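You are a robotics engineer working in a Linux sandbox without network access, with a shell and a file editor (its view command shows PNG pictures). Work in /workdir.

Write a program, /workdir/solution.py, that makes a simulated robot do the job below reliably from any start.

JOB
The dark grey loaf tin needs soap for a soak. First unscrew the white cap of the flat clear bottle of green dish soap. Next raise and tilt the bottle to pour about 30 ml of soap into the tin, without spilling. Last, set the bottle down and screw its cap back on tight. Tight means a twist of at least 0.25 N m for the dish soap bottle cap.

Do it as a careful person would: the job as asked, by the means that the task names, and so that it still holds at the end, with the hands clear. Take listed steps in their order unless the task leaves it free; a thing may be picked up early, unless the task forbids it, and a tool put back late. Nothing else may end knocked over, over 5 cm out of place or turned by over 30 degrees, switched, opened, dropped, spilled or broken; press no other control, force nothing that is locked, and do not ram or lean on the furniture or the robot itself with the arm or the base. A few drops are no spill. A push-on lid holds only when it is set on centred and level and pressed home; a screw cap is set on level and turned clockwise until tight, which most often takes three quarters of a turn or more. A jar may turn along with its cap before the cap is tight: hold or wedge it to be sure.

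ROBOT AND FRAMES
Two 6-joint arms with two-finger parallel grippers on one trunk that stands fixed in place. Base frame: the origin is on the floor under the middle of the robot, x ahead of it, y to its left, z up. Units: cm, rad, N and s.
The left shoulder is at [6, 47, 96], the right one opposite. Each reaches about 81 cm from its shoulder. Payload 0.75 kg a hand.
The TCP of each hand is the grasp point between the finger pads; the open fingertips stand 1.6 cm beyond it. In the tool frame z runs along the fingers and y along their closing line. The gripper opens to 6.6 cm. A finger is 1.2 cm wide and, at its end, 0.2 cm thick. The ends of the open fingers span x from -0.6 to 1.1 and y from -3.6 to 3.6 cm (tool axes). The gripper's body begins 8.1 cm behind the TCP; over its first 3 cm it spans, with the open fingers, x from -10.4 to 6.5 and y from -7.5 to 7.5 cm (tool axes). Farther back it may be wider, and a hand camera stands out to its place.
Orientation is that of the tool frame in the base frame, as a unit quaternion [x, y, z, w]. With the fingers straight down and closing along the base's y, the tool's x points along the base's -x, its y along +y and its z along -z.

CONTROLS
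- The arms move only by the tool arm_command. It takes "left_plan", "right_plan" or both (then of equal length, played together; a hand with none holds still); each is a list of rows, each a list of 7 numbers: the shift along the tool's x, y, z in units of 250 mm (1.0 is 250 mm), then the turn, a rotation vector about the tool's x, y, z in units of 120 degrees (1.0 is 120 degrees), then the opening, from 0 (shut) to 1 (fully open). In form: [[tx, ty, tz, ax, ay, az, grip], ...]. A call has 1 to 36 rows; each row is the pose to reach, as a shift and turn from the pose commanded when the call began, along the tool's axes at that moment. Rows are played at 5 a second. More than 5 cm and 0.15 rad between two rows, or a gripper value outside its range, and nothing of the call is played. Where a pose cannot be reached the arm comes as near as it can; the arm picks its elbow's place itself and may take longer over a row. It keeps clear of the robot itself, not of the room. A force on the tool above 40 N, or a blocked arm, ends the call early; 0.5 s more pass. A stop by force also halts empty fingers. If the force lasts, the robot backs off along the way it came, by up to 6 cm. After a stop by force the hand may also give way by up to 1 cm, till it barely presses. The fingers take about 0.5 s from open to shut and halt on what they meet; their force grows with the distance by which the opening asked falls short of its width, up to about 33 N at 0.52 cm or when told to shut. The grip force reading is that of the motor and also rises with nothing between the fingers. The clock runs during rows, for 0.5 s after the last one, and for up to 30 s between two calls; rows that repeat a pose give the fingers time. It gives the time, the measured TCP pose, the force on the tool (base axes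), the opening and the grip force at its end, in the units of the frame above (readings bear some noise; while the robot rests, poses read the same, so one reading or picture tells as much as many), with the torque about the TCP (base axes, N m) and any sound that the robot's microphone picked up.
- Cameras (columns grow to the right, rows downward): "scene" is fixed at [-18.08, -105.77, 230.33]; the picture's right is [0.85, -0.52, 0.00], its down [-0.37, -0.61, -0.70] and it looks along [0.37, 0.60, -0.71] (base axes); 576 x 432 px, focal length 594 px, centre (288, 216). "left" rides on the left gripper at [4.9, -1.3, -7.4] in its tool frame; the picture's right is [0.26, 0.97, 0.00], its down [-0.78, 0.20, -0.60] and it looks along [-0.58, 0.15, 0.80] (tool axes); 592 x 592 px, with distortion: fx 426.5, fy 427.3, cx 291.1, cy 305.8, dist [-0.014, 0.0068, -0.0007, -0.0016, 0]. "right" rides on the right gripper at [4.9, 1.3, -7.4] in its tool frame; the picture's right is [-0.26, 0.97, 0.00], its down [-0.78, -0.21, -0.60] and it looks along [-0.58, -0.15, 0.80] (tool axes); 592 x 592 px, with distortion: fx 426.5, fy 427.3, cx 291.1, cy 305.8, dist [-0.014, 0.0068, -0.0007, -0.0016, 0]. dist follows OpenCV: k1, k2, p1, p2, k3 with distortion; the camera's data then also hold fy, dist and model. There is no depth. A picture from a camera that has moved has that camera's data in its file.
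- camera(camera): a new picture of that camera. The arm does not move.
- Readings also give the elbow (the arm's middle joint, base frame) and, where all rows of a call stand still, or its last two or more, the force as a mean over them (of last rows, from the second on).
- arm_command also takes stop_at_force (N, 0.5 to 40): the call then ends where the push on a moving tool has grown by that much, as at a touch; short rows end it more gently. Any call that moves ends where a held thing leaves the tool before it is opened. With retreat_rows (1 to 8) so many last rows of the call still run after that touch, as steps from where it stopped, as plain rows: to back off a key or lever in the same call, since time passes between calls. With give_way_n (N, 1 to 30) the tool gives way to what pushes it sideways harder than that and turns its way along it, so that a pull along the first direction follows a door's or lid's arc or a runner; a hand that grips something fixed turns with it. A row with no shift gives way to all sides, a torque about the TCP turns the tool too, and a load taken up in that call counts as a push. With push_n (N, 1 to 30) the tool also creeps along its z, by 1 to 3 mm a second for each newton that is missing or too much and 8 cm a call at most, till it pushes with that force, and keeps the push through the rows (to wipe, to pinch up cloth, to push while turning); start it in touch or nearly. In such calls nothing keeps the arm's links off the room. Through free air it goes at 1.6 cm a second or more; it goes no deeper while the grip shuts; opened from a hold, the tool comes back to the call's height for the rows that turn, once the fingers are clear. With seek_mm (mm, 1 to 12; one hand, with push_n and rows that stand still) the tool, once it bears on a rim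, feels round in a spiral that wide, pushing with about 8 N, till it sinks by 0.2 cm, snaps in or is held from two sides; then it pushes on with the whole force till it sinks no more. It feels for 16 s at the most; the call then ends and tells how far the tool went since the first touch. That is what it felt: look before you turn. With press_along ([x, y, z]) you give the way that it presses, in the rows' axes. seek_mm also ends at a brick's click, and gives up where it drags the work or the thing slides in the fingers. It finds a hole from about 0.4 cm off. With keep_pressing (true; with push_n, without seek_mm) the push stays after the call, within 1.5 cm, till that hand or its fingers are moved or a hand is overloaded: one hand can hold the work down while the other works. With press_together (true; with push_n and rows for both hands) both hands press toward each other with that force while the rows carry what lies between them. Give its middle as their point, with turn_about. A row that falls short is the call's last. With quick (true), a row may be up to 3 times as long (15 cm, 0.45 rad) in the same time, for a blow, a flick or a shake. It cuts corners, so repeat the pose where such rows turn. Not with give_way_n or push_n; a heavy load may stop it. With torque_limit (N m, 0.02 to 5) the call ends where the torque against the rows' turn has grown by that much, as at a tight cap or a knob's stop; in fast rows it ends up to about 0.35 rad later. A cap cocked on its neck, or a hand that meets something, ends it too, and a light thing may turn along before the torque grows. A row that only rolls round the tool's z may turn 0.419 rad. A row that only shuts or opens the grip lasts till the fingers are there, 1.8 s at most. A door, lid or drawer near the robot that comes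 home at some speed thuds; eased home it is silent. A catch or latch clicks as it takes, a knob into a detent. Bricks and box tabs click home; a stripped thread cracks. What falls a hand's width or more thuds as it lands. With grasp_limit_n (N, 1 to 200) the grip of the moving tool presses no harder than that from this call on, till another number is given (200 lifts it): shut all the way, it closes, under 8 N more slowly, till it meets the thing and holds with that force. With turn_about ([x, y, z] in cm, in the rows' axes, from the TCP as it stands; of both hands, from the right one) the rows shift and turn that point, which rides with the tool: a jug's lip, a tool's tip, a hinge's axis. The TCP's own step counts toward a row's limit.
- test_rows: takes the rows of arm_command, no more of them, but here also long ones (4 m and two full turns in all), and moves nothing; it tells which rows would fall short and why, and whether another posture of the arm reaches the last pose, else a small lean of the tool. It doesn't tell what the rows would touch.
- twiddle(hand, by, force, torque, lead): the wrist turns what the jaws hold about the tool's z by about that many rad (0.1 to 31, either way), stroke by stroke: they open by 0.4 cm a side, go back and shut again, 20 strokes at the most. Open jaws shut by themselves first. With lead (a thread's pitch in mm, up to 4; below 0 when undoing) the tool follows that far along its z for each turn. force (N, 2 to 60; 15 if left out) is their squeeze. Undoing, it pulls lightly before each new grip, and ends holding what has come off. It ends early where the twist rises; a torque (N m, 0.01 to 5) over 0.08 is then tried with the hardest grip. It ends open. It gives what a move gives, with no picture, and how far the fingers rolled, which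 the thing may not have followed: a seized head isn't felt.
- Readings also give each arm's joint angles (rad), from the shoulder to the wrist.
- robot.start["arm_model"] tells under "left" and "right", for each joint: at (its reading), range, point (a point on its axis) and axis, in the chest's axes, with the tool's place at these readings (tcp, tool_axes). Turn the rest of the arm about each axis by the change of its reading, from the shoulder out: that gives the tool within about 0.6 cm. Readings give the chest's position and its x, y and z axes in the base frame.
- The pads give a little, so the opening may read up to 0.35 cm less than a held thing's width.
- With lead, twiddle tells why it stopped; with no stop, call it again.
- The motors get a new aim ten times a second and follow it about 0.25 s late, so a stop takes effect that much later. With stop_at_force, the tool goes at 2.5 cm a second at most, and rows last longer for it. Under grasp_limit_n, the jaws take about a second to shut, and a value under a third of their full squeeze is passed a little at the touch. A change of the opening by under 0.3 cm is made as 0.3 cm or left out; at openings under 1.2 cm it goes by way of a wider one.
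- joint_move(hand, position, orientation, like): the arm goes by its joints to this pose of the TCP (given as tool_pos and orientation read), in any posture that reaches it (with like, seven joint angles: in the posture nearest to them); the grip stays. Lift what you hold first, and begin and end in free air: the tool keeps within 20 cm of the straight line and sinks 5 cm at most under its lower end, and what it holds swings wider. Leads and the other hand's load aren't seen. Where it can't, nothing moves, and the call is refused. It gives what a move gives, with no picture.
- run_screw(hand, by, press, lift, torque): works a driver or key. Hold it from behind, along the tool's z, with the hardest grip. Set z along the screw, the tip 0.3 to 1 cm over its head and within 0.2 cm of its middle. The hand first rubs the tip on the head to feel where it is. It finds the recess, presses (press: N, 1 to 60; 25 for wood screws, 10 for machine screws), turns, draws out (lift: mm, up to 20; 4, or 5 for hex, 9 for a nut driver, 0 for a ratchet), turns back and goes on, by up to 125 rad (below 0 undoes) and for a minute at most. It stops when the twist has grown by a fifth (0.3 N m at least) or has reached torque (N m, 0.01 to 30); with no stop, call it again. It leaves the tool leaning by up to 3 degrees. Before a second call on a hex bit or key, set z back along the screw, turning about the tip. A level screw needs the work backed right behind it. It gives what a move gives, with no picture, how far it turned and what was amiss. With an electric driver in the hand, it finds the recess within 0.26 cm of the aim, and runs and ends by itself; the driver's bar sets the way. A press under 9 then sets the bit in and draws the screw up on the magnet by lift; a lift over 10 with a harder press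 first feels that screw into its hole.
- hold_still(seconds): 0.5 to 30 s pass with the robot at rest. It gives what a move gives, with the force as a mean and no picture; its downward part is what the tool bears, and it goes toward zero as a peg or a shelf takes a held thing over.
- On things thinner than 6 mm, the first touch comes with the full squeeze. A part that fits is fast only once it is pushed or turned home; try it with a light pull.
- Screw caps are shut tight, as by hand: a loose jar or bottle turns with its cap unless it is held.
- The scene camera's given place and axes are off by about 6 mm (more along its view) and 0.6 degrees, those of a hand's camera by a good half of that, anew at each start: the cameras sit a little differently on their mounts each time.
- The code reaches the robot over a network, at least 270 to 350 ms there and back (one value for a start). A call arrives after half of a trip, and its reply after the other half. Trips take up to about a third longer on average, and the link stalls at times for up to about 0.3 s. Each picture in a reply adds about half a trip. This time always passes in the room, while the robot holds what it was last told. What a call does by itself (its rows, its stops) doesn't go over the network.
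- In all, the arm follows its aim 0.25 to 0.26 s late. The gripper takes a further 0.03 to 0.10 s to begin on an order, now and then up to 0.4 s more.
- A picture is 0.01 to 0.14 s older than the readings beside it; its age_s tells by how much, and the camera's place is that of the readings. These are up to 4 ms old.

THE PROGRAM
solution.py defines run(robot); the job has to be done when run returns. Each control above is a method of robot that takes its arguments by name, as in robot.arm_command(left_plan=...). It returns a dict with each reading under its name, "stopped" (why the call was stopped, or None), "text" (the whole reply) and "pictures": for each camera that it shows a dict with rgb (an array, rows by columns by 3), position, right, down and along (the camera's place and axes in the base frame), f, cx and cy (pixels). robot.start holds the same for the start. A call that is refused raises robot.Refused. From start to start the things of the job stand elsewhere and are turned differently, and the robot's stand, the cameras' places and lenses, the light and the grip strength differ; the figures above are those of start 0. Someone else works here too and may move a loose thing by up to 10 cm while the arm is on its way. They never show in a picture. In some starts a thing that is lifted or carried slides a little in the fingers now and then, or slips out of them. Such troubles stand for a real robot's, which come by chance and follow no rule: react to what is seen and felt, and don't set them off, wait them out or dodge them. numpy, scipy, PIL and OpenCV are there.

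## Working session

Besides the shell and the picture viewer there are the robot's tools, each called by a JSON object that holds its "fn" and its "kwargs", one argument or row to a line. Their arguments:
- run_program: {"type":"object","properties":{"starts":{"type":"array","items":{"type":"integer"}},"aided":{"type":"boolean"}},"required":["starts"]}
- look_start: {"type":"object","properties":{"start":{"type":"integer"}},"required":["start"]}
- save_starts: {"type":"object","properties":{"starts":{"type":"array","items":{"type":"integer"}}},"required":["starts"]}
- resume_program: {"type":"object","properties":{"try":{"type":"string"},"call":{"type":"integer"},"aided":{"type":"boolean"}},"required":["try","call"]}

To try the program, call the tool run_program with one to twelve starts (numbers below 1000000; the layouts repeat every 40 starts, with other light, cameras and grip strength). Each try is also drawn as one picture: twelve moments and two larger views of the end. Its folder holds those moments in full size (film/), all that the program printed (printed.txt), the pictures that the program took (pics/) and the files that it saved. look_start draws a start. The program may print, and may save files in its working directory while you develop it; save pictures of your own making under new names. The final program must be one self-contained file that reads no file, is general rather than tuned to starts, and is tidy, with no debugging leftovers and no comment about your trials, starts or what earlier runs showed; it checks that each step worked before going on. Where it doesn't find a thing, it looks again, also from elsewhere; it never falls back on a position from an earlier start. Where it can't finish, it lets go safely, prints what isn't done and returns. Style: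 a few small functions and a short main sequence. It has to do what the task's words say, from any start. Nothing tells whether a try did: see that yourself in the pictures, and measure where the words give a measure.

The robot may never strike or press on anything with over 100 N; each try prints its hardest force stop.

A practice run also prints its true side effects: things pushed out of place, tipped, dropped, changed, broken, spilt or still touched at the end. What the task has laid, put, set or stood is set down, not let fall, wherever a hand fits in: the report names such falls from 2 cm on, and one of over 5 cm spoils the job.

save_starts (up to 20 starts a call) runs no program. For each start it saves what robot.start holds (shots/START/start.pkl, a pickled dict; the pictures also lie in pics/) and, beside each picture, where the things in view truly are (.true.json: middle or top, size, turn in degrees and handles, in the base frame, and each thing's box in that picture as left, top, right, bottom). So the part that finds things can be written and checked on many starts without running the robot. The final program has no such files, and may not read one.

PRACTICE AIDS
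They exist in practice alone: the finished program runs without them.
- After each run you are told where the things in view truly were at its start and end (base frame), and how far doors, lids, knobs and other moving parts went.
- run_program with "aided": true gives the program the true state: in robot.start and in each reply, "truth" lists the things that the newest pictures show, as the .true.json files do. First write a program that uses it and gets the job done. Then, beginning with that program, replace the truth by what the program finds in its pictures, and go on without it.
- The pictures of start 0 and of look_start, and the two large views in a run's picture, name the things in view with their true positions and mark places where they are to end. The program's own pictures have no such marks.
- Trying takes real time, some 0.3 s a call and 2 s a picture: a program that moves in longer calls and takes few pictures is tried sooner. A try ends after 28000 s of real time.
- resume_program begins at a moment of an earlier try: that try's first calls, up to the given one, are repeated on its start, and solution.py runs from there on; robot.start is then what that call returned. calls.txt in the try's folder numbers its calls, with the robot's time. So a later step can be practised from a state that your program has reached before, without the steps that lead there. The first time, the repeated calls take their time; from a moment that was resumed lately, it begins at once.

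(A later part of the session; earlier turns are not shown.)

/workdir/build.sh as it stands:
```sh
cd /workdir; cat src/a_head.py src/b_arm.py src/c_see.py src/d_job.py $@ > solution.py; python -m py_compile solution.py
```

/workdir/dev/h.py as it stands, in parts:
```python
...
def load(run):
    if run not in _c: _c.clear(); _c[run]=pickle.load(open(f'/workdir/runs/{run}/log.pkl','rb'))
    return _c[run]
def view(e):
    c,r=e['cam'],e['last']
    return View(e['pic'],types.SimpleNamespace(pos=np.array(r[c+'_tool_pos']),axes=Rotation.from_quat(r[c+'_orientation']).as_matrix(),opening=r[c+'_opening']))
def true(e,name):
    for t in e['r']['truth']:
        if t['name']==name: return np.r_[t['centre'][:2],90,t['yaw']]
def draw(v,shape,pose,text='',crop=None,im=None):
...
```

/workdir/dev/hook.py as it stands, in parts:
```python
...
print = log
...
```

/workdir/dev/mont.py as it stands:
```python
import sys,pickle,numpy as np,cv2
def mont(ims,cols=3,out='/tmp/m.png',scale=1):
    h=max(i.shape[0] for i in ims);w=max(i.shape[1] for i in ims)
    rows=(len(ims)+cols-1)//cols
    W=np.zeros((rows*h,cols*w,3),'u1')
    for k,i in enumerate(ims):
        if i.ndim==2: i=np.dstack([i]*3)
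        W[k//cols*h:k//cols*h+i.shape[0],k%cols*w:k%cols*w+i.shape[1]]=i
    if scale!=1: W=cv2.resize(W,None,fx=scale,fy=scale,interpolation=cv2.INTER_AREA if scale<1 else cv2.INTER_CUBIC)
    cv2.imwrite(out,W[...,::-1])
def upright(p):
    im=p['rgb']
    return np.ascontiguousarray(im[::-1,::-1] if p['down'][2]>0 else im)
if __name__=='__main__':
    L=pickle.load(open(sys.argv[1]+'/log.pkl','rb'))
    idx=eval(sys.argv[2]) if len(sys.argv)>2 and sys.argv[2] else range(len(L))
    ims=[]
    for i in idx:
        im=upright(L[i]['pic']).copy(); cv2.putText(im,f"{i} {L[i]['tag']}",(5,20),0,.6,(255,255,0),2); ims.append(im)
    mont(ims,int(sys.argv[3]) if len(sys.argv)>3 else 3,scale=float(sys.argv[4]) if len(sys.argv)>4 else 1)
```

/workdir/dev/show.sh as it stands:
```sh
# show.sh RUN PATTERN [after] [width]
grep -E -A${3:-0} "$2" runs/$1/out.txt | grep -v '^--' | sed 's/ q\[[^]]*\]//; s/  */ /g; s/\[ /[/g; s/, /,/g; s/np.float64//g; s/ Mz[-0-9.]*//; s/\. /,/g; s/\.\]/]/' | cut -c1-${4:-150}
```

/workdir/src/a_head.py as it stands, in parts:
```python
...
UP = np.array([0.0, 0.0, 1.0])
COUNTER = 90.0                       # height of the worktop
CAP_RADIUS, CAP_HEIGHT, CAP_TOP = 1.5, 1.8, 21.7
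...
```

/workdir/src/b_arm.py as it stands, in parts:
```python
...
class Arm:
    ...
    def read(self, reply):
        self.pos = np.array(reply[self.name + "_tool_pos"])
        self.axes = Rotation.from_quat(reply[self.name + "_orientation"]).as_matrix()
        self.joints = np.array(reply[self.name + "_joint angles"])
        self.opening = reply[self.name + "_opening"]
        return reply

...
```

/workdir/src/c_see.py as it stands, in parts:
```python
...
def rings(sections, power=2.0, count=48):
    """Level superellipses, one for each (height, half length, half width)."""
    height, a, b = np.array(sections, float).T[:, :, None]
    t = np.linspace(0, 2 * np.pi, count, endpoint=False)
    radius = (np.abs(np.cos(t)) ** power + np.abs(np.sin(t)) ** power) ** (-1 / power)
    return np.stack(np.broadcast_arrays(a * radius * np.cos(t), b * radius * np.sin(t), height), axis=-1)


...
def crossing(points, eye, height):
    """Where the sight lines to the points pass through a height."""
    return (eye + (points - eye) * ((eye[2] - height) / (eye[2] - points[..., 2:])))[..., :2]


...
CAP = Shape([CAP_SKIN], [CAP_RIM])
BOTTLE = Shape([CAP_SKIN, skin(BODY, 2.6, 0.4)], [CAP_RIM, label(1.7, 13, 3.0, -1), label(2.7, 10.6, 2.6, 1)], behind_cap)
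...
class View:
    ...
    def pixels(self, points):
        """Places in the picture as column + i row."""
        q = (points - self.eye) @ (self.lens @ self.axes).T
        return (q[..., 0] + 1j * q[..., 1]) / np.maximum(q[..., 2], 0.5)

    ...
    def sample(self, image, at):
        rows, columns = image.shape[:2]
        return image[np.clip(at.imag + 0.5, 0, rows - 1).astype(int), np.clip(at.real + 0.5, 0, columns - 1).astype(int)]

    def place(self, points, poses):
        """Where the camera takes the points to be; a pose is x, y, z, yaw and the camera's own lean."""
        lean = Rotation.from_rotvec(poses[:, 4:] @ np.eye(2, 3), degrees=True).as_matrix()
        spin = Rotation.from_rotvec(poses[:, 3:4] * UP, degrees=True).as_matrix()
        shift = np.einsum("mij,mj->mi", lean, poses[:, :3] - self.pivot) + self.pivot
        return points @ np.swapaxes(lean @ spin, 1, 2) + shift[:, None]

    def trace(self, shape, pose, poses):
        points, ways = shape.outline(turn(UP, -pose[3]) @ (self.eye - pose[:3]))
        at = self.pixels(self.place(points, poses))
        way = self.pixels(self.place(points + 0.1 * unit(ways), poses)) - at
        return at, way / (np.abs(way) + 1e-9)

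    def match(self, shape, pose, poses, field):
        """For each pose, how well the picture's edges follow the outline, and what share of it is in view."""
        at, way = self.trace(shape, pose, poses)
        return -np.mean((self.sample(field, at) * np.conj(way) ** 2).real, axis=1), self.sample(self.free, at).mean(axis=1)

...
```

```bash
cd /workdir; cat > dev/t7.py <<'E'
exec(open('/workdir/dev/h.py').read())
ims=[]
for run,idx in (('019_start9',[1,2,8]),('019_start30',[3,4,10]),('019_start16',[1,2,4])):
    for i in idx:
        e=load(run)[i]; v=view(e); nm,pose,fit,g,sp=e['fits'][0]
        ims.append(draw(v,BOTTLE,pose,f'{run} {i} {fit:.2f}'))
mont(ims,3,scale=.8)
E
python dev/t7.py
```

```text
(no output)
```

View /tmp/m.png

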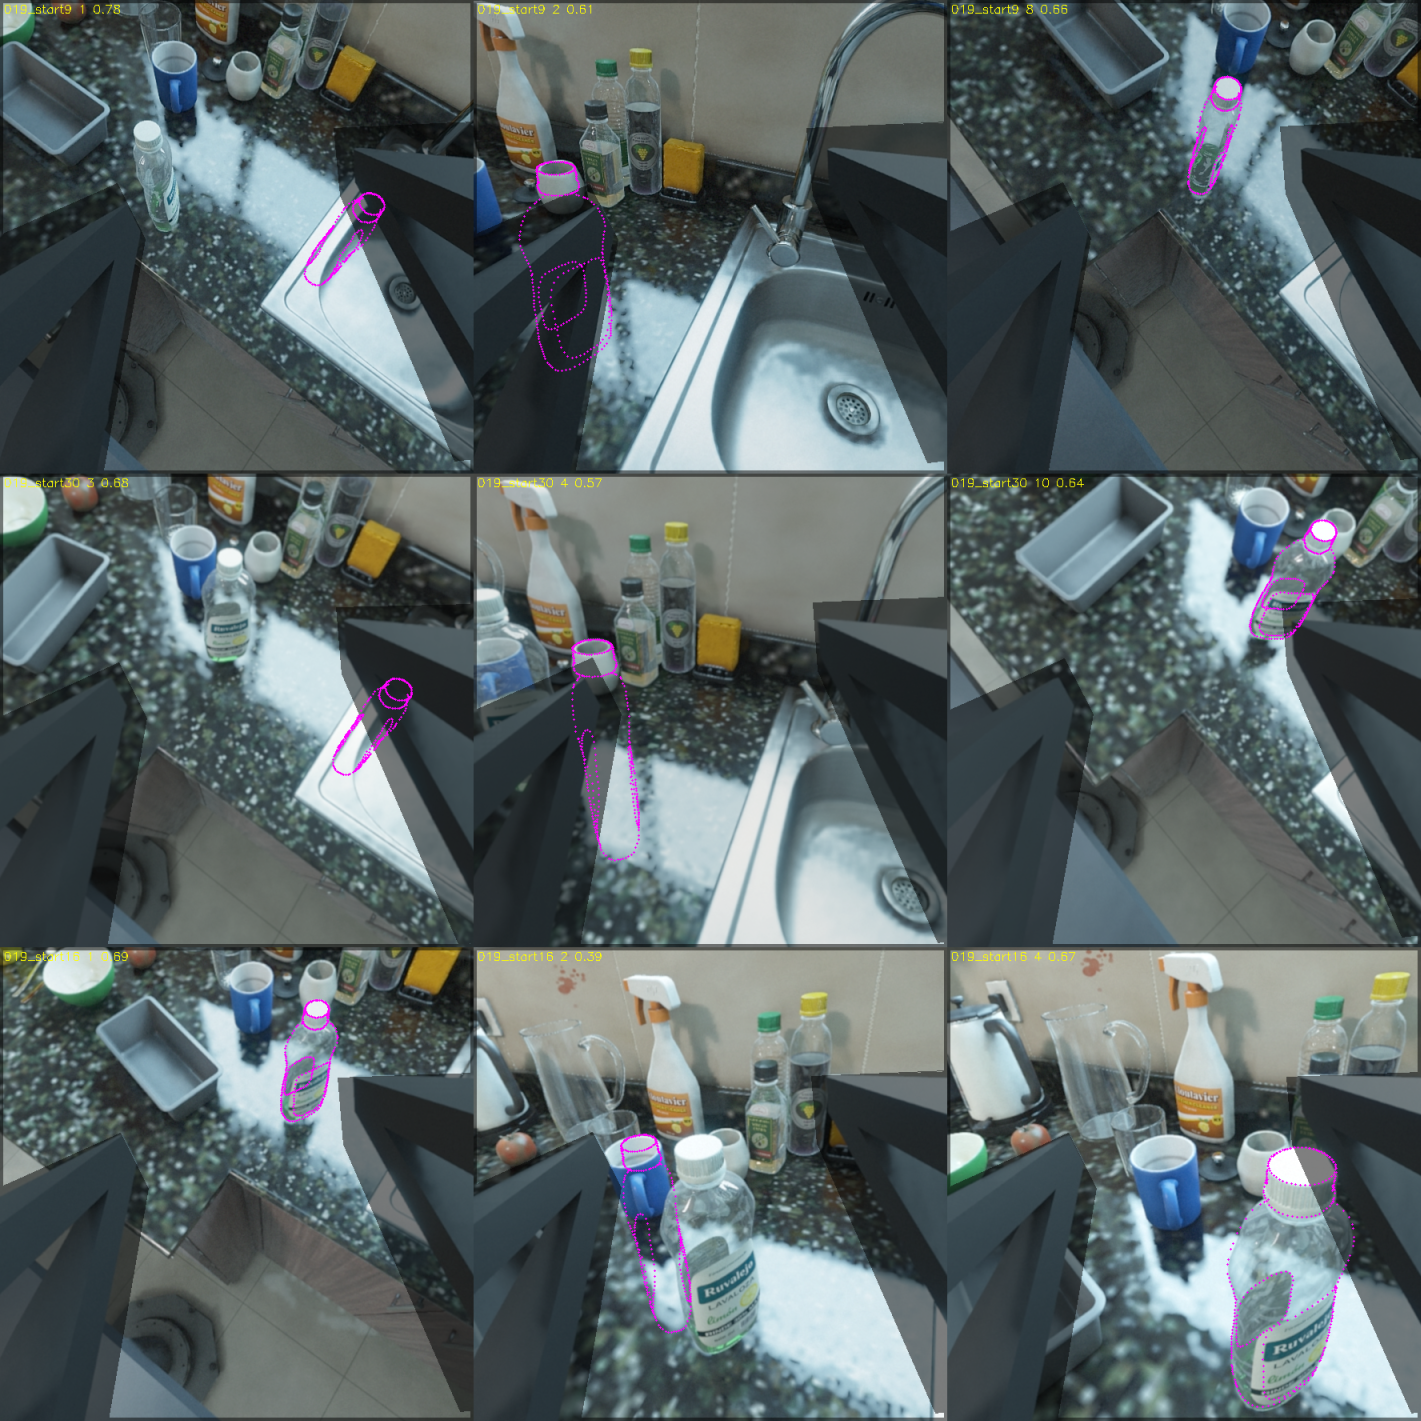

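```bash
cd /workdir; ls runs/*/log.pkl | tr '\n' ' '; cat > dev/t8.py <<'E'
exec(open('/workdir/dev/h.py').read())
import re
TOP=np.concatenate(rings([(21.7,r,r) for r in (.4,1.0)],count=8))
def caps(view, middle, reach):
    places = np.mgrid[-reach:reach:0.25, -reach:reach:0.25, :1, :1, :1, :1][..., 0, 0, 0, 0].T + [*middle[:2], COUNTER, 0, 0, 0]
    poses = places.reshape(-1, 6)
    field = ndimage.gaussian_filter(view.edges * view.free, 2) * view.free
    fits = np.concatenate([view.match(CAP, np.r_[middle[:2], COUNTER, 0,0,0], part, field)[0] for part in np.array_split(poses, len(poses)//500+1)])
    pale = view.rgb.min(axis=2)
    white = view.sample(pale, view.pixels(view.place(TOP, poses))).min(axis=1) / np.percentile(pale, 99)
    score = (fits * np.minimum(white, 1)**2).reshape(places.shape[:2])
    peaks = score == ndimage.maximum_filter(score, 15)
    o = np.argsort(-score[peaks])[:4]
    return places[peaks][o], score[peaks][o], white.reshape(score.shape)[peaks][o]
for run in sys.argv[1:]:
    out=[]
    for i,e in enumerate(load(run)):
        if 'fits' not in e: continue
        nm,pose,fit,g,sp=e['fits'][0]
        if nm!='BOTTLE' or not np.isscalar(sp) or sp<10 or e['cam']!='right': continue
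        v=view(e); t=true(e,'dish soap bottle'); t0=time.time()
        if np.abs(t[:2]-g[:2]).max()>sp: continue
        P,S,W=caps(v,g,sp+2)
        d=np.linalg.norm(P[:,:2]-t[:2],axis=1)
        out.append(f"{i}:"+','.join(f"{s:.2f}{'*' if dd<5 else ''}" for s,dd in zip(S[:3],d)))
    print(run,'  '.join(out),f'{time.time()-t0:.1f}s',flush=True)
E
python dev/t8.py $(ls runs | grep 019_ | grep -v 37)
```

```text
runs/003_start0/log.pkl runs/004_start1/log.pkl runs/005_start1/log.pkl runs/006_start1/log.pkl runs/007_start1/log.pkl runs/009_start13/log.pkl runs/009_start17/log.pkl runs/009_start24/log.pkl runs/009_start3/log.pkl runs/009_start39/log.pkl runs/009_start7/log.pkl runs/010_start7/log.pkl runs/011_start7/log.pkl runs/012_start1/log.pkl runs/013_start1/log.pkl runs/013_start24/log.pkl runs/013_start3/log.pkl runs/014_start1/log.pkl runs/015_start1/log.pkl runs/016_start1/log.pkl runs/017_start1/log.pkl runs/018_start0/log.pkl runs/018_start13/log.pkl runs/018_start16/log.pkl runs/018_start17/log.pkl runs/018_start18/log.pkl runs/018_start2/log.pkl runs/018_start25/log.pkl runs/018_start30/log.pkl runs/018_start31/log.pkl runs/018_start37/log.pkl runs/018_start39/log.pkl runs/018_start9/log.pkl runs/019_start0/log.pkl runs/019_start13/log.pkl runs/019_start16/log.pkl runs/019_start17/log.pkl runs/019_start18/log.pkl runs/019_start2/log.pkl runs/019_start25/log.pkl runs/019_start30/log.pkl runs/019_start31/log.pkl runs/019_start37/log.pkl runs/019_start39/log.pkl runs/019_start9/log.pkl 019_start0 1:0.42*,0.19,0.17  2:0.39*,0.16,0.13*  11:0.48*,0.13,0.07 0.2s
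019_start13 1:0.21,0.20,0.20  2:0.31*,0.13,0.10 0.2s
019_start16 1:0.39,0.24,0.19  2:0.33*,0.17,0.14  4:0.19,0.16*,0.16 0.2s
019_start17 2:0.33*,0.28,0.16  3:0.47*,0.12,0.11  12:0.46*,0.15,0.08 0.2s
019_start18 1:0.41*,0.23,0.16  2:0.41*,0.12,0.08 0.2s
019_start2 1:0.45*,0.26,0.24  2:0.30*,0.17,0.13* 0.2s
019_start25 1:0.46*,0.25,0.16  2:0.47*,0.18,0.12  11:0.49*,0.16,0.15 0.2s
019_start30 3:0.49*,0.27,0.18  6:0.36*,0.12,0.10  10:0.44*,0.19,0.19  11:0.37*,0.17,0.13* 0.2s
019_start31 1:0.41*,0.21,0.15  2:0.44*,0.10*,0.10 0.2s
019_start39 1:0.49*,0.26,0.22  2:0.33*,0.15,0.13*  11:0.38*,0.19,0.11 0.2s
019_start9 1:0.33*,0.27,0.18  4:0.10,0.10,0.08  8:0.43*,0.15,0.15  9:0.41*,0.13,0.12 0.2s
```

```bash
cd /workdir; python - <<'E'
import re
s=open('src/c_see.py').read()
old=s[s.index("    def match(self"):]
new='''    def match(self, shape, pose, poses, blur):
        """For each pose, how well the picture's edges follow the outline, and what share of it is in view."""
        field, scores = ndimage.gaussian_filter(self.edges * self.free, blur) * self.free, []
        for part in np.array_split(poses, len(poses) // 500 + 1):
            at, way = self.trace(shape, pose, part)
            scores.append([-(self.sample(field, at) * np.conj(way) ** 2).real.mean(axis=1),
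                           self.sample(self.free, at).mean(axis=1)])
        return np.hstack(scores)

    def caps(self, middle, reach):
        """The places within reach of middle over which something looks like a white cap, best first."""
        middle = np.r_[middle[:2], COUNTER, 0, 0, 0]
        grid = middle + np.mgrid[-reach:reach:0.25, -reach:reach:0.25].T @ np.eye(2, 6)
        poses, pale = grid.reshape(-1, 6), self.rgb.min(axis=2)
        top = self.pixels(self.place(rings([(CAP_TOP, 0.8, 0.8)], count=8)[0], poses))
        white = np.minimum(self.sample(pale, top).min(axis=1) / np.percentile(pale, 99), 1)
        score = (self.match(CAP, middle, poses, 2)[0] * white ** 2).reshape(grid.shape[:2])
        peaks = score == ndimage.maximum_filter(score, 15)
        return grid[peaks][np.argsort(-score[peaks]), :3]

    def find(self, shape, guess, span, coarse=0.5, count=4000, pin=None):
        """The pose within span of guess (x, y, z, yaw) at which the shape's edges fit best, and how well.

        With pin, the search begins with poses that show the shape's axis at that height where guess does.
        """
        rng = np.random.default_rng(0)
        guess, span = np.r_[guess, 0, 0], np.r_[span, 7, 7]
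        poses, best = guess + span * rng.uniform(-1, 1, (count, 6)) * [1, 1, 0.5, 1, 0.7, 0.7], guess
        if pin:
            seems = self.place(np.array([pin * UP]), poses)[:, 0]
            poses[:, :2] += crossing(guess[:3] + pin * UP, self.eye, seems[:, 2:]) - seems[:, :2]
        widest = coarse * self.lens[0, 0] / np.linalg.norm(guess[:3] + 15 * UP - self.eye)
        for blur in np.geomspace(max(widest, 1.5), 0.6, 12):
            fits, seen = self.match(shape, best, poses, blur)
            off = ((poses - guess) / (span + 1e-6)) ** 2
            cost = 0.03 * off[:, [2, 4, 5]].sum(axis=1) + (off.max(axis=1) > 1) - fits / (seen + 0.3)
            order = np.argsort(cost)[:40]
            best, fit = poses[order[0]], fits[order[0]] / max(seen[order[0]], 0.4)
            self.seen = seen[order[0]]
            at, way = self.trace(shape, best, best + 0.02 * np.r_[np.zeros((1, 6)), np.diag(span)])
            slope = (((at[1:] - at[0]) * np.conj(way[0])).imag / (0.02 * blur))[:, self.sample(self.free, at[0]) > 0]
            spread = np.linalg.inv(slope @ slope.T / max(slope.shape[1], 1) + 12 * np.eye(6))
            steps = rng.multivariate_normal(np.zeros(6), 0.3 * spread, (24, 40)) * span
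            poses = np.r_[poses[order], (poses[order] + steps).reshape(-1, 6)]
        return best, fit
'''
open('src/c_see.py','w').write(s.replace(old,new))
E
cat > dev/t8.py <<'E'
exec(open('/workdir/dev/h.py').read())
def one(view,place):
    R=[]
    for yaw in range(0, 360, 45):
        p,f=view.find(BOTTLE, [*place, yaw], [7, 7, 1.5, 30], 0.3, 1500, CAP_TOP); R.append((f*view.seen/(view.seen+.3),f,view.seen,p))
    return max(R,key=lambda r:r[0])
run=sys.argv[1]
out=[]
for i,e in enumerate(load(run)):
    if 'fits' not in e: continue
    nm,pose,fit,g,sp=e['fits'][0]
    if nm!='BOTTLE' or not np.isscalar(sp): continue
    v=view(e); t=true(e,'dish soap bottle'); t0=time.time()
    P=v.caps(g,max(sp,5))
    o=[]
    for p in P[:3 if sp>10 and e['cam']=='right' else 1]:
        _,f,s,q=one(v,p); d=np.linalg.norm(q[:2]-t[:2]); o.append(f"{f:.2f}/{s:.1f}{'*' if d<3.5 else ''}")
    out.append(f"{i}{e['cam'][0]}{sp}({fit:.2f}):"+','.join(o))
print(run,'  '.join(out),f'{time.time()-t0:.1f}s',flush=True)
E
nproc; time (ls runs | grep 019_ | grep -v 37 | OMP_NUM_THREADS=1 xargs -P 4 -n1 python dev/t8.py)
```

```text
2
019_start13 1r22(0.65):0.41/1.0,0.38/1.0,0.25/1.0  2r13(0.69):0.69/1.0*,0.30/0.4,0.39/1.0  3r3(0.69):0.69/1.0*  5l13(0.36):0.35/0.9  6l3(0.61):0.61/1.0*  8l13(0.20):0.35/0.8 9.3s
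019_start16 1r22(0.69):0.70/1.0*,0.31/1.0,0.27/1.0  2r13(0.39):0.65/1.0*,0.40/1.0,0.28/0.8  3r3(0.34):0.33/0.9  4r13(0.67):0.34/1.0,0.66/0.8*,0.34/0.3  5r3(0.69):0.69/1.0*  7l13(0.25):0.30/0.5 8.5s
019_start0 1r22(0.56):0.56/1.0*,0.33/1.0,0.36/1.0  2r13(0.68):0.68/1.0*,0.29/0.7,0.37/0.9  3r3(0.62):0.64/1.0*  5l13(0.64):0.30/0.7  6l3(0.59):0.58/0.9*  8l13(0.55):0.32/0.6  9l3(0.59):0.61/0.8*  11r13(0.76):0.76/1.0*,0.35/1.0,0.26/0.5  12r3(0.74):0.74/1.0*  13l13(0.53):0.53/1.0*  14l3(0.58):0.58/1.0* 9.0s
019_start17 2r22(0.61):0.61/1.0*,0.21/1.0,0.34/1.0  3r13(0.65):0.66/1.0*,0.23/0.7,0.31/1.0  4r3(0.69):0.69/1.0*  6l13(0.67):0.37/0.4  7l3(0.62):0.62/1.0*  9l13(0.67):0.32/0.8  10l3(0.62):0.63/1.0*  12r13(0.76):0.75/1.0*,0.31/0.8,0.36/1.0  13r3(0.70):0.70/1.0*  14l13(0.57):0.56/1.0*  15l3(0.55):0.54/1.0* 9.4s
019_start2 1r22(0.59):0.59/1.0*,0.41/1.0,0.33/1.0  2r13(0.61):0.62/1.0*,0.24/0.7,0.24/1.0  3r3(0.62):0.62/1.0*  5l13(0.58):0.25/0.6  6l3(0.57):0.57/0.9*  8l13(0.22):0.24/0.6 8.2s
019_start18 1r22(0.66):0.65/1.0*,0.29/1.0,0.38/1.0  2r13(0.68):0.69/1.0*,0.28/0.7,0.32/1.0  3r3(0.66):0.67/1.0*  5l13(0.69):0.33/0.5  6l3(0.57):0.57/1.0*  8l13(0.33):0.35/0.8  9l3(0.29):0.25/0.5  10l13(0.29):0.25/0.6 8.9s
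019_start25 1r22(0.62):0.62/1.0*,0.30/1.0,0.25/1.0  2r13(0.65):0.66/1.0*,0.27/0.6,0.28/0.7  3r3(0.69):0.68/1.0*  5l13(0.67):0.16/0.9  6l3(0.64):0.64/1.0*  8l13(0.66):0.24/0.7  9l3(0.61):0.61/1.0*  11r13(0.78):0.78/1.0*,0.30/1.0,0.28/1.0  12r3(0.73):0.73/1.0*  13l13(0.58):0.58/1.0*  14l3(0.57):0.57/1.0* 8.3s
019_start31 1r22(0.63):0.63/1.0*,0.42/1.0,0.37/1.0  2r13(0.65):0.64/1.0*,0.27/0.6,0.43/1.0  3r3(0.68):0.67/1.0*  5l13(0.36):0.64/0.4*  6l3(0.44):0.63/0.8*  7l13(0.38):0.36/0.5  8l3(0.65):0.65/0.9*  9l13(0.43):0.38/0.5  10l3(0.59):0.59/1.0*  12l13(0.34):0.36/0.6  13l3(0.34):0.27/0.6  15l13(0.29):0.28/0.4 8.4s
019_start39 1r22(0.60):0.60/1.0*,0.38/1.0,0.16/1.0  2r13(0.65):0.64/1.0*,0.22/0.7,0.43/1.0  3r3(0.63):0.63/1.0*  5l13(0.61):0.33/0.9  6l3(0.59):0.59/1.0*  8l13(0.59):0.33/0.8  9l3(0.58):0.57/1.0*  11r13(0.79):0.79/1.0*,0.26/0.8,0.36/1.0  12r3(0.76):0.76/1.0*  13l13(0.61):0.60/1.0*  14l3(0.56):0.56/1.0* 5.6s
019_start30 3r22(0.68):0.67/1.0*,0.32/1.0,0.33/0.7  4r13(0.57):0.41/0.5,0.39/0.7,0.26/1.0  5r3(0.35):0.29/1.0  6r13(0.74):0.31/0.5,0.27/0.6,0.52/1.0  7r3(0.39):0.43/0.8  8r13(0.63):0.35/0.5,0.42/0.7,0.28/0.9  9r3(0.32):0.30/1.0  10r22(0.64):0.64/0.9*,0.27/1.0,0.28/1.0  11r13(0.69):0.69/1.0*,0.26/0.6,0.36/1.0*  12r3(0.65):0.65/1.0*  14l13(0.69):0.26/1.0  15l3(0.57):0.56/1.0*  17l13(0.54):0.26/0.9  18l3(0.20):0.22/1.0  19l13(0.51):0.31/0.5  20l3(0.23):0.27/0.7  21l13(0.52):0.28/0.7  22l3(0.22):0.26/0.7 4.3s
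019_start9 1r22(0.78):0.69/1.0*,0.29/1.0,0.32/0.8  2r13(0.61):0.40/0.6,0.40/0.7,0.31/0.7  3r3(0.32):0.28/1.0  4r13(0.69):0.36/0.6,0.34/0.6,0.25/1.0  5r3(0.37):0.36/0.7  6r13(0.45):0.38/0.4,0.39/0.7,0.33/0.7  7r3(0.28):0.26/0.8  8r22(0.66):0.65/1.0*,0.44/1.0,0.37/1.0*  9r13(0.68):0.68/1.0*,0.38/0.9,0.27/0.5  10r3(0.70):0.69/1.0*  12l13(0.35):0.24/0.8  13l3(0.38):0.35/0.8  15l13(0.36):0.26/0.8  16l3(0.63):0.63/1.0*  17l13(0.06):0.21/1.0 3.4s
real	6m42.583s
user	12m23.378s
sys	0m2.413s
```

```bash
cd /workdir; for s in 17 25; do echo == $s; sh dev/show.sh 019_start$s "grip_waist|lower<set_down|rest<set_down|FIT (CAP|OPEN)|NOTE over|grip_cap<unscrew" 0 170; done; echo; sh dev/show.sh 019_start37 "." 0 170 | tail -22
```

```text
== 17
73 225s r fingers<grip_waist<hold_bottle [36.88 15.82 100.28] o6.57 F[2,2,5] B[38.2,23.6,100.7] y67 t0 C[38.2,23.6,110.8] y67 t0 
74 227s r go<grip_waist<hold_bottle [40.14 22.01 100.4 ] o6.57 F[-12,-29,2] B[38.2,23.6,100.7] y67 t0 C[38.2,23.6,110.8] y67 t0 
75 228s r go<grip_waist<hold_bottle [39.6 22.32 100.43] o6.57 F[6,11,-7] B[38.2,23.6,100.7] y67 t0 C[38.2,23.6,110.8] y67 t0 
76 230s r fingers<grip_waist<hold_bottle [39.61 22.32 100.6 ] o3.9 F[4,8,-2] B[37.7,23.8,100.8] y68 t1 C[37.5,23.9,110.9] y68 t1 
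77 232s r rest<grip_waist<hold_bottle [39.53 22.27 100.65] o3.9 F[2,4,4] B[37.6,23.7,100.8] y68 t2 C[37.2,23.6,110.9] y68 t2 
84 256s l go<grip_cap<unscrew [37.54 23.55 113.97] o6.6 F[18,-12,13] B[37.6,23.7,100.7] y68 t2 C[37.2,23.6,110.9] y68 t2 
85 258s l go<grip_cap<unscrew [37.18 23.7 114.5 ] o6.6 F[16,-11,12] B[37.6,23.7,100.7] y68 t2 C[37.2,23.6,110.9] y68 t2 
86 259s l go<grip_cap<unscrew [37.15 23.65 112.33] o6.6 F[16,-12,12] B[37.6,23.7,100.7] y68 t2 C[37.2,23.6,110.9] y68 t2 
87 260s l rest<grip_cap<unscrew [37.24 23.77 112.28] o6.6 F[5,-3,2] B[37.6,23.7,100.7] y68 t2 C[37.2,23.6,110.9] y68 t2 
88 262s l fingers<grip_cap<unscrew [37.24 23.76 112.28] o2.91 F[7,-5,6] B[37.6,23.7,100.7] y68 t2 C[37.3,23.7,110.8] y68 t2 
180 427s r lower<set_down [39.91 22.09 101.11] o3.9 F[3,7,5] B[38.1,23.5,101.3] y68 t1 C[25.0,39.1,117.9] y43 t4 
181 428s r lower<set_down [39.91 22.08 100.53] o3.9 F[4,8,6] B[38.0,23.5,100.7] y68 t1 C[25.0,39.1,117.9] y43 t4 
182 430s r lower<set_down [39.93 22.07 100.51] o3.9 F[1,0,8] B[38.1,23.6,100.7] y68 t1 C[25.0,39.1,117.9] y43 t4 
183 431s r rest<set_down [39.92 22.07 100.54] o3.9 F[10,22,-1] B[38.0,23.6,100.7] y68 t1 C[25.0,39.1,117.9] y43 t4 
184 432s r fingers<grip_waist<set_down [40,22.02 100.53] o6.6 F[8,20,-1] B[38.3,23.5,100.7] y68 t0 C[25.0,39.1,117.9] y43 t4 
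185 434s r go<grip_waist<set_down [40.03 22.02 100.32] o6.6 F[-1,-5,-8] B[38.2,23.5,100.7] y68 t0 C[24.9,39.1,117.9] y43 t4 
186 435s r go<grip_waist<set_down [39.75 22.18 100.58] o6.6 F[-2,-2,-8] B[38.2,23.5,100.7] y68 t0 C[24.9,39.1,117.9] y43 t4 
187 437s r fingers<grip_waist<set_down [39.75 22.21 100.81] o3.9 F[3,2,-1] B[37.8,23.6,100.8] y68 t2 C[24.9,39.1,117.9] y43 t4 
188 438s r rest<grip_waist<set_down [39.66 22.17 101.01] o3.9 F[3,11,3] B[37.7,23.6,101.1] y68 t3 C[24.9,39.1,117.9] y43 t4 
 FIT CAP 0.65 [34.98 25.47 92.57 0,1,-2.32] err[0.08 -0.23 0.37] yaw-8
 FIT OPEN 0.42 [37.13 23.2 90.25 69.44 1.32 -1.7 ] err[-0.67 -0.4 0.15] yaw1
 NOTE over_neck seat=[37.24 23.76 112.28] [37.05 23.53 112.95]
== 25
66 200s r fingers<grip_waist<hold_bottle [32.18 13.55 100.35] o6.6 F[2,2,6] B[35.9,19.8,100.7] y68 t0 C[35.9,19.8,110.8] y68 t0 
67 203s r go<grip_waist<hold_bottle [34.48 20.29 99.93] o6.6 F[-7,-20,2] B[35.9,19.8,100.7] y68 t0 C[35.9,19.8,110.8] y68 t0 
68 204s r go<grip_waist<hold_bottle [34.65 20.35 100.12] o6.6 F[-8,-18,3] B[35.9,19.8,100.7] y68 t0 C[35.9,19.8,110.8] y68 t0 
69 206s r fingers<grip_waist<hold_bottle [34.71 20.41 100.12] o3.91 F[-5,-9,4] B[36.3,19.6,100.7] y67 t1 C[36.5,19.5,110.8] y67 t1 
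70 207s r rest<grip_waist<hold_bottle [34.67 20.43 100.15] o3.91 F[-0,2,4] B[36.3,19.7,100.7] y67 t2 C[36.3,19.4,110.8] y67 t2 
77 232s l go<grip_cap<unscrew [36.5 19.71 114.11] o6.57 F[-17,16,-17] B[36.3,19.7,100.7] y67 t1 C[36.3,19.4,110.8] y67 t1 
78 233s l go<grip_cap<unscrew [36.54 19.33 111.26] o6.57 F[19,-15,12] B[36.3,19.7,100.7] y67 t1 C[36.3,19.4,110.8] y67 t1 
79 234s l go<grip_cap<unscrew [36.4 19.51 111.71] o6.57 F[17,-14,12] B[36.3,19.7,100.7] y67 t1 C[36.3,19.4,110.8] y67 t1 
80 236s l go<grip_cap<unscrew [36.41 19.48 111.8 ] o6.57 F[-15,15,-14] B[36.3,19.7,100.7] y67 t1 C[36.3,19.4,110.8] y67 t1 
81 237s l rest<grip_cap<unscrew [36.47 19.6 111.82] o6.57 F[2,-2,-0] B[36.3,19.7,100.7] y67 t1 C[36.3,19.4,110.8] y67 t1 
82 238s l fingers<grip_cap<unscrew [36.47 19.59 111.82] o2.94 F[0,1,1] B[36.3,19.7,100.7] y67 t1 C[36.3,19.6,110.8] y67 t1 
169 363s r lower<set_down [35.03 20.13 100.71] o3.88 F[-1,-2,4] B[36.6,19.4,101.3] y67 t1 C[24.0,37.0,119.0] y41 t3 
170 364s r lower<set_down [35.02 20.17 100.13] o3.88 F[2,2,5] B[36.6,19.5,100.7] y67 t1 C[24.0,37.0,119.0] y41 t3 
171 366s r lower<set_down [35.01 20.16 100.1 ] o3.88 F[1,1,8] B[36.6,19.4,100.7] y67 t1 C[24.0,37.0,119.0] y41 t3 
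172 367s r rest<set_down [34.97 20.18 100.09] o3.88 F[2,3,-3] B[36.6,19.5,100.7] y67 t0 C[24.0,37.0,119.0] y41 t3 
173 368s r fingers<grip_waist<set_down [35.11 20.12 100.03] o6.57 F[2,7,-4] B[36.7,19.4,100.7] y67 t0 C[24.0,37.0,119.0] y41 t3 
174 369s r go<grip_waist<set_down [35.17 20.03 100.77] o6.57 F[9,21,-8] B[36.7,19.4,100.7] y67 t0 C[23.9,37.0,119.0] y41 t3 
175 370s r go<grip_waist<set_down [34.66 20.3 100.02] o6.57 F[-0,-2,6] B[36.7,19.4,100.7] y67 t0 C[23.9,37.0,119.0] y41 t3 
176 372s r go<grip_waist<set_down [34.62 20.32 100.05] o6.57 F[1,-0,-6] B[36.7,19.4,100.7] y67 t0 C[23.9,37.0,119.0] y41 t3 
177 374s r fingers<grip_waist<set_down [34.51 20.39 100.19] o3.88 F[2,7,0] B[36.0,19.7,100.8] y68 t3 C[23.9,37.0,119.0] y41 t3 
178 375s r rest<grip_waist<set_down [34.48 20.34 100.51] o3.88 F[3,3,5] B[35.9,19.6,101.1] y68 t4 C[23.9,37.0,119.0] y41 t3 
 FIT CAP 0.72 [34.12 21.55 92.88 0,2.06 0.64] err[-0.08 -0.05 -0.12] yaw-7
 FIT OPEN 0.43 [34.86 19.48 89.84 71.12 1.94 -3.74] err[-1.04 -0.12 -0.26] yaw3
 NOTE over_neck seat=[36.47 19.59 111.82] [35.22 19.64 111.82]

1 7s l go<overview<find_tin<pull_tin [38.03 29.07 131,] o6.59 F[-9,7,-16] B[57.9,-1.5,100.7] y-76 t0 C[57.9,-1.5,110.8] y-75 t0 
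2 10s l go<overview<find_tin<pull_tin [37.32 24.8 134.84] o6.59 F[-8,7,-18] B[57.9,-1.5,100.7] y-76 t0 C[57.9,-1.5,110.8] y-75 t0 
3 PIC0 left overview<find_tin<pull_tin
 FIT TIN 0.84 [53.6 24.21 89.64 -10.75 3.34 0.93] err[1.6 0.91 -0.36] yaw0
4 17s l go<pull_tin [41.97 26.43 102.02] o6.59 F[3,-2,8] B[57.9,-1.5,100.7] y-76 t0 C[57.9,-1.5,110.8] y-75 t0 
5 19s l go<pull_tin [42.24 26.45 97.62] o6.56 F[5,-4,31] B[57.9,-1.5,100.7] y-76 t0 C[57.9,-1.5,110.8] y-75 t0 
6 21s l go<pull_tin [42.2 26.43 97.63] o6.59 F[-7,4,-2] B[57.9,-1.5,100.7] y-76 t0 C[57.9,-1.5,110.8] y-75 t0 stopped in row 3 (left hand): the force on the tool passed i
Traceback (most recent call last):
 File "solution.py",line 891,in run
 _run(spy)
 ~~~~^^^^^
 File "solution.py",line 800,in run
 job.pull_tin()
 ~~~~~~~~~~~~^^
 File "solution.py",line 487,in pull_tin
 left.go(rim,axes,0.5,step=1.5)
 ~~~~~~~^^^^^^^^^^^^^^^^^^^^^^^^^^
 File "solution.py",line 138,in go
 asked = self.drive(goal,step)
 File "solution.py",line 130,in drive
 raise (Slipped if "left the tool" in stopped else Failed)(f"the {self.name} arm was stopped: {stopped}")
<run_path>.Failed: the left arm was stopped: stopped in row 3 (left hand): the force on the tool passed its limit at 47 N (the readings are from after the stop); the comm
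```

```bash
cd /workdir; cp -r src src_v2; for s in 17 25; do sh dev/show.sh 019_start$s "<unscrew|tighten" 0 190 | grep -E "roll|fingers" | cut -d' ' -f1,4-; done; grep -E "tighten" runs/019_start17/out.txt | sed 's/.* q\[/q[/' | cut -c1-90
```

```text
88 fingers<grip_cap<unscrew [37.24 23.76 112.28] o2.91 F[7,-5,6] B[37.6,23.7,100.7] y68 t2 C[37.3,23.7,110.8] y68 t2 
90 roll<unscrew [36.94 23.81 112.44] o2.91 F[-3,3,-4] B[37.5,23.7,100.8] y68 t3 C[37.0,23.7,111.0] y-132 t3 
91 fingers<unscrew [37.05 23.77 112.48] o5.31 F[-5,3,-7] B[37.6,23.7,100.8] y68 t3 C[37.1,23.7,111.0] y-132 t3 
92 roll<unscrew [37.1 23.75 112.53] o5.31 F[-0,-1,-1] B[37.6,23.7,100.8] y68 t2 C[37.2,23.7,111.0] y-132 t2 
93 fingers<unscrew [37.1 23.77 112.54] o2.94 F[0,-1,-0] B[37.6,23.7,100.7] y68 t2 C[37.2,23.7,111.0] y-132 t2 
94 roll<unscrew [37.05 23.78 112.97] o2.94 F[-1,2,0] B[37.6,23.7,100.7] y68 t2 C[37.1,23.8,111.5] y34 t4 
95 roll<unscrew [37.04 23.81 113.12] o2.94 F[-4,4,-4] B[37.6,23.7,100.7] y68 t2 C[37.1,23.7,111.6] y-172 t3 
97 fingers<unscrew [37.18 23.78 114.2 ] o2.94 F[-13,10,-13] B[37.6,23.7,100.7] y68 t2 C[37.2,23.7,112.7] y-172 t3 
199 roll<tighten [37.08 23.62 113.22] o2.88 F[12,-11,15] B[37.7,23.6,100.8] y69 t3 C[37.2,23.5,111.0] y20 t3 
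200 roll<tighten [37.14 23.78 113.13] o2.88 F[-3,3,-4] B[37.8,23.6,100.8] y68 t3 C[37.2,23.6,110.9] y-84 t3 stopped in row 14 (left hand): the torque grew by the amount asked; the com
202 fingers<tighten [37.14 23.78 113.14] o5.28 F[-4,3,-4] B[37.8,23.6,100.8] y68 t3 C[37.2,23.7,110.9] y-84 t3 
203 roll<tighten [37.22 23.79 113.17] o5.28 F[11,-8,7] B[37.8,23.6,100.8] y68 t3 C[37.2,23.7,110.9] y-84 t3 
204 fingers<tighten [37.21 23.83 113.18] o2.88 F[10,-7,5] B[37.8,23.6,100.8] y68 t3 C[37.2,23.8,110.9] y-84 t3 
205 roll<tighten [37.21 23.84 113.19] o2.88 F[-1,2,1] B[37.8,23.6,100.8] y68 t3 C[37.2,23.8,110.9] y-81 t3 stopped in row 3 (left hand): the torque grew by the amount asked; the comma
82 fingers<grip_cap<unscrew [36.47 19.59 111.82] o2.94 F[0,1,1] B[36.3,19.7,100.7] y67 t1 C[36.3,19.6,110.8] y67 t1 
84 roll<unscrew [36.25 19.64 111.92] o2.91 F[-9,9,-9] B[36.3,19.7,100.7] y67 t1 C[36.3,19.5,111.0] y-133 t1 
85 fingers<unscrew [36.21 19.64 111.94] o5.33 F[-3,4,-5] B[36.3,19.7,100.7] y67 t1 C[36.3,19.5,111.0] y-133 t1 
86 roll<unscrew [36.37 19.56 112.1 ] o5.33 F[2,-3,1] B[36.3,19.7,100.7] y67 t1 C[36.3,19.5,111.0] y-133 t1 
87 fingers<unscrew [36.4 19.58 112.11] o2.91 F[-1,2,0] B[36.3,19.7,100.7] y67 t0 C[36.3,19.6,111.0] y-133 t1 
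88 roll<unscrew [36.26 19.61 112.44] o2.91 F[-7,7,-10] B[36.3,19.7,100.7] y67 t0 C[36.3,19.6,111.3] y34 t3 
89 roll<unscrew [36.29 19.61 112.63] o2.91 F[-12,11,-14] B[36.3,19.7,100.7] y67 t0 C[36.2,19.7,111.5] y-173 t3 
91 fingers<unscrew [36.63 19.7 113.95] o2.91 F[-14,14,-15] B[36.3,19.7,100.7] y67 t0 C[36.6,19.7,112.8] y-172 t3 
191 roll<tighten [35.26 20.26 112.42] o2.91 F[8,-8,10] B[35.9,19.7,100.8] y68 t4 C[35.3,20.2,111.3] y19 t3 
192 roll<tighten [35.36 20.2 112.36] o2.91 F[12,-10,15] B[35.9,19.7,100.8] y68 t4 C[35.3,20.2,111.3] y-133 t1 
194 fingers<tighten [35.3 20.22 112.25] o5.3 F[-2,4,-4] B[35.9,19.7,100.8] y68 t4 C[35.2,20.2,111.2] y-134 t4 
195 roll<tighten [35.48 20.46 112.19] o5.3 F[-1,1,2] B[35.9,19.7,100.8] y68 t4 C[35.3,20.1,111.2] y-134 t4 
196 fingers<tighten [35.43 20.41 112.17] o2.94 F[1,-3,8] B[36.0,19.7,100.8] y68 t4 C[35.4,20.3,111.2] y-134 t4 
197 roll<tighten [35.45 20.24 112.03] o2.94 F[5,-6,10] B[35.7,19.8,100.8] y68 t3 C[35.4,20.2,111.0] y66 t2 
199 fingers<tighten [35.46 20.25 112.03] o5.33 F[-4,2,-4] B[35.7,19.8,100.8] y68 t3 C[35.4,20.2,111.0] y65 t3 
200 roll<tighten [35.57 20.55 111.68] o5.33 F[-1,2,-1] B[35.7,19.8,100.8] y68 t3 C[35.4,20.2,111.0] y65 t3 
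201 fingers<tighten [35.49 20.47 111.69] o2.91 F[-2,-1,1] B[35.8,19.8,100.8] y68 t3 C[35.5,20.3,111.0] y65 t3 
202 roll<tighten [35.63 20.4 111.62] o2.88 F[-2,4,-4] B[35.8,19.8,100.8] y68 t3 C[35.6,20.3,110.9] y-38 t3 stopped in row 13 (left hand): the torque grew by the amount asked; the comm
204 fingers<tighten [35.74 20.53 111.62] o5.27 F[8,-9,5] B[35.8,19.8,100.8] y68 t3 C[35.5,20.3,110.9] y-38 t3 
205 roll<tighten [35.79 20.55 111.63] o5.27 F[10,-10,7] B[35.8,19.8,100.8] y68 t3 C[35.5,20.3,110.9] y-38 t3 
206 fingers<tighten [35.71 20.48 111.65] o2.94 F[8,-9,6] B[35.8,19.8,100.8] y68 t4 C[35.7,20.4,110.9] y-38 t4 
207 roll<tighten [35.62 20.44 111.65] o2.91 F[-3,4,-0] B[35.8,19.8,100.8] y65 t3 C[35.6,20.4,110.9] y-46 t3 stopped in row 3 (left hand): the torque grew by the amount asked; the comm
q[ 0.66  0.1   1.2  -0.03  1.79 -0.13] F[ 12. -11.  15.] Mz0.09 B[37.7, 23.6, 100.8] y69 t
q[ 0.66  0.1   1.21 -0.03  1.79 -1.98] F[-3.  3. -4.] Mz-0.36 B[37.8, 23.6, 100.8] y68 t3 
q[ 0.66  0.1   1.21 -0.03  1.79 -1.98] F[13. -9.  9.] Mz-0.35 B[37.8, 23.6, 100.8] y68 t3 
q[ 0.66  0.1   1.2  -0.03  1.79 -1.98] F[-4.  3. -4.] Mz0.03 B[37.8, 23.6, 100.8] y68 t3 C
q[ 0.65  0.1   1.21 -0.03  1.78  0.02] F[11. -8.  7.] Mz-0.06 B[37.8, 23.6, 100.8] y68 t3 
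q[ 0.65  0.1   1.21 -0.03  1.78  0.03] F[10. -7.  5.] Mz-0.01 B[37.8, 23.6, 100.8] y68 t3 
q[ 0.65  0.1   1.21 -0.03  1.78 -0.05] F[-1.  2.  1.] Mz-0.56 B[37.8, 23.6, 100.8] y68 t3 
q[ 0.65  0.1   1.21 -0.03  1.78 -0.05] F[ 9. -7.  5.] Mz-0.51 B[37.7, 23.6, 100.8] y68 t3 
```

```bash
cd /workdir; ls shots | tr '\n' ' '; ls shots/0 shots/0/pics; python -c "
import json,glob
f=glob.glob('shots/0/**/*scene*.true.json',recursive=True)[0]; d=json.load(open(f)); print(f); print(str(d)[:1500])"
```

```text
0 1 10 11 12 13 14 15 16 17 18 19 2 20 21 22 23 24 25 26 27 28 29 3 30 31 32 33 34 35 36 37 38 39 4 5 6 7 8 9 shots/0:
pics
start.pkl

shots/0/pics:
000_left.json
000_left.png
000_left.true.json
000_right.json
000_right.png
000_right.true.json
000_scene.json
000_scene.png
000_scene.true.json
shots/0/pics/000_scene.true.json
{'time_s': 0.0, 'things': [{'name': 'dish soap bottle', 'centre': [58.4, -13.4, 100.7], 'size': [7.9, 4.5, 21.4], 'yaw': 140.0, 'tilt': 0, 'foot_top_z': [90.0, 111.3], 'box': [327, 208, 355, 258]}, {'name': 'loaf tin', 'centre': [57.4, 20.9, 93.5], 'size': [25.0, 13.0, 7.0], 'yaw': 9.0, 'tilt': 0, 'foot_top_z': [90.0, 97.0], 'box': [239, 150, 317, 209]}, {'name': 'dish brush', 'centre': [37.0, 75.0, 92.0], 'size': [25.0, 5.0, 3.9], 'yaw': -90.0, 'tilt': 0, 'foot_top_z': [90.0, 93.9], 'handles': [[36.9, 81.5, 91.3]], 'box': [145, 106, 178, 141]}, {'name': 'porridge bowl', 'centre': [65.5, 38.5, 93.4], 'size': [15.0, 14.8, 6.8], 'yaw': -90.0, 'tilt': 0, 'foot_top_z': [90.0, 96.8], 'box': [252, 125, 294, 159]}, {'name': 'dish soap bottle cap', 'centre': [58.4, -13.4, 110.8], 'size': [3.0, 3.0, 1.8], 'yaw': 140.0, 'tilt': 0, 'foot_top_z': [109.9, 111.7], 'box': [338, 200, 349, 212]}]}
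```

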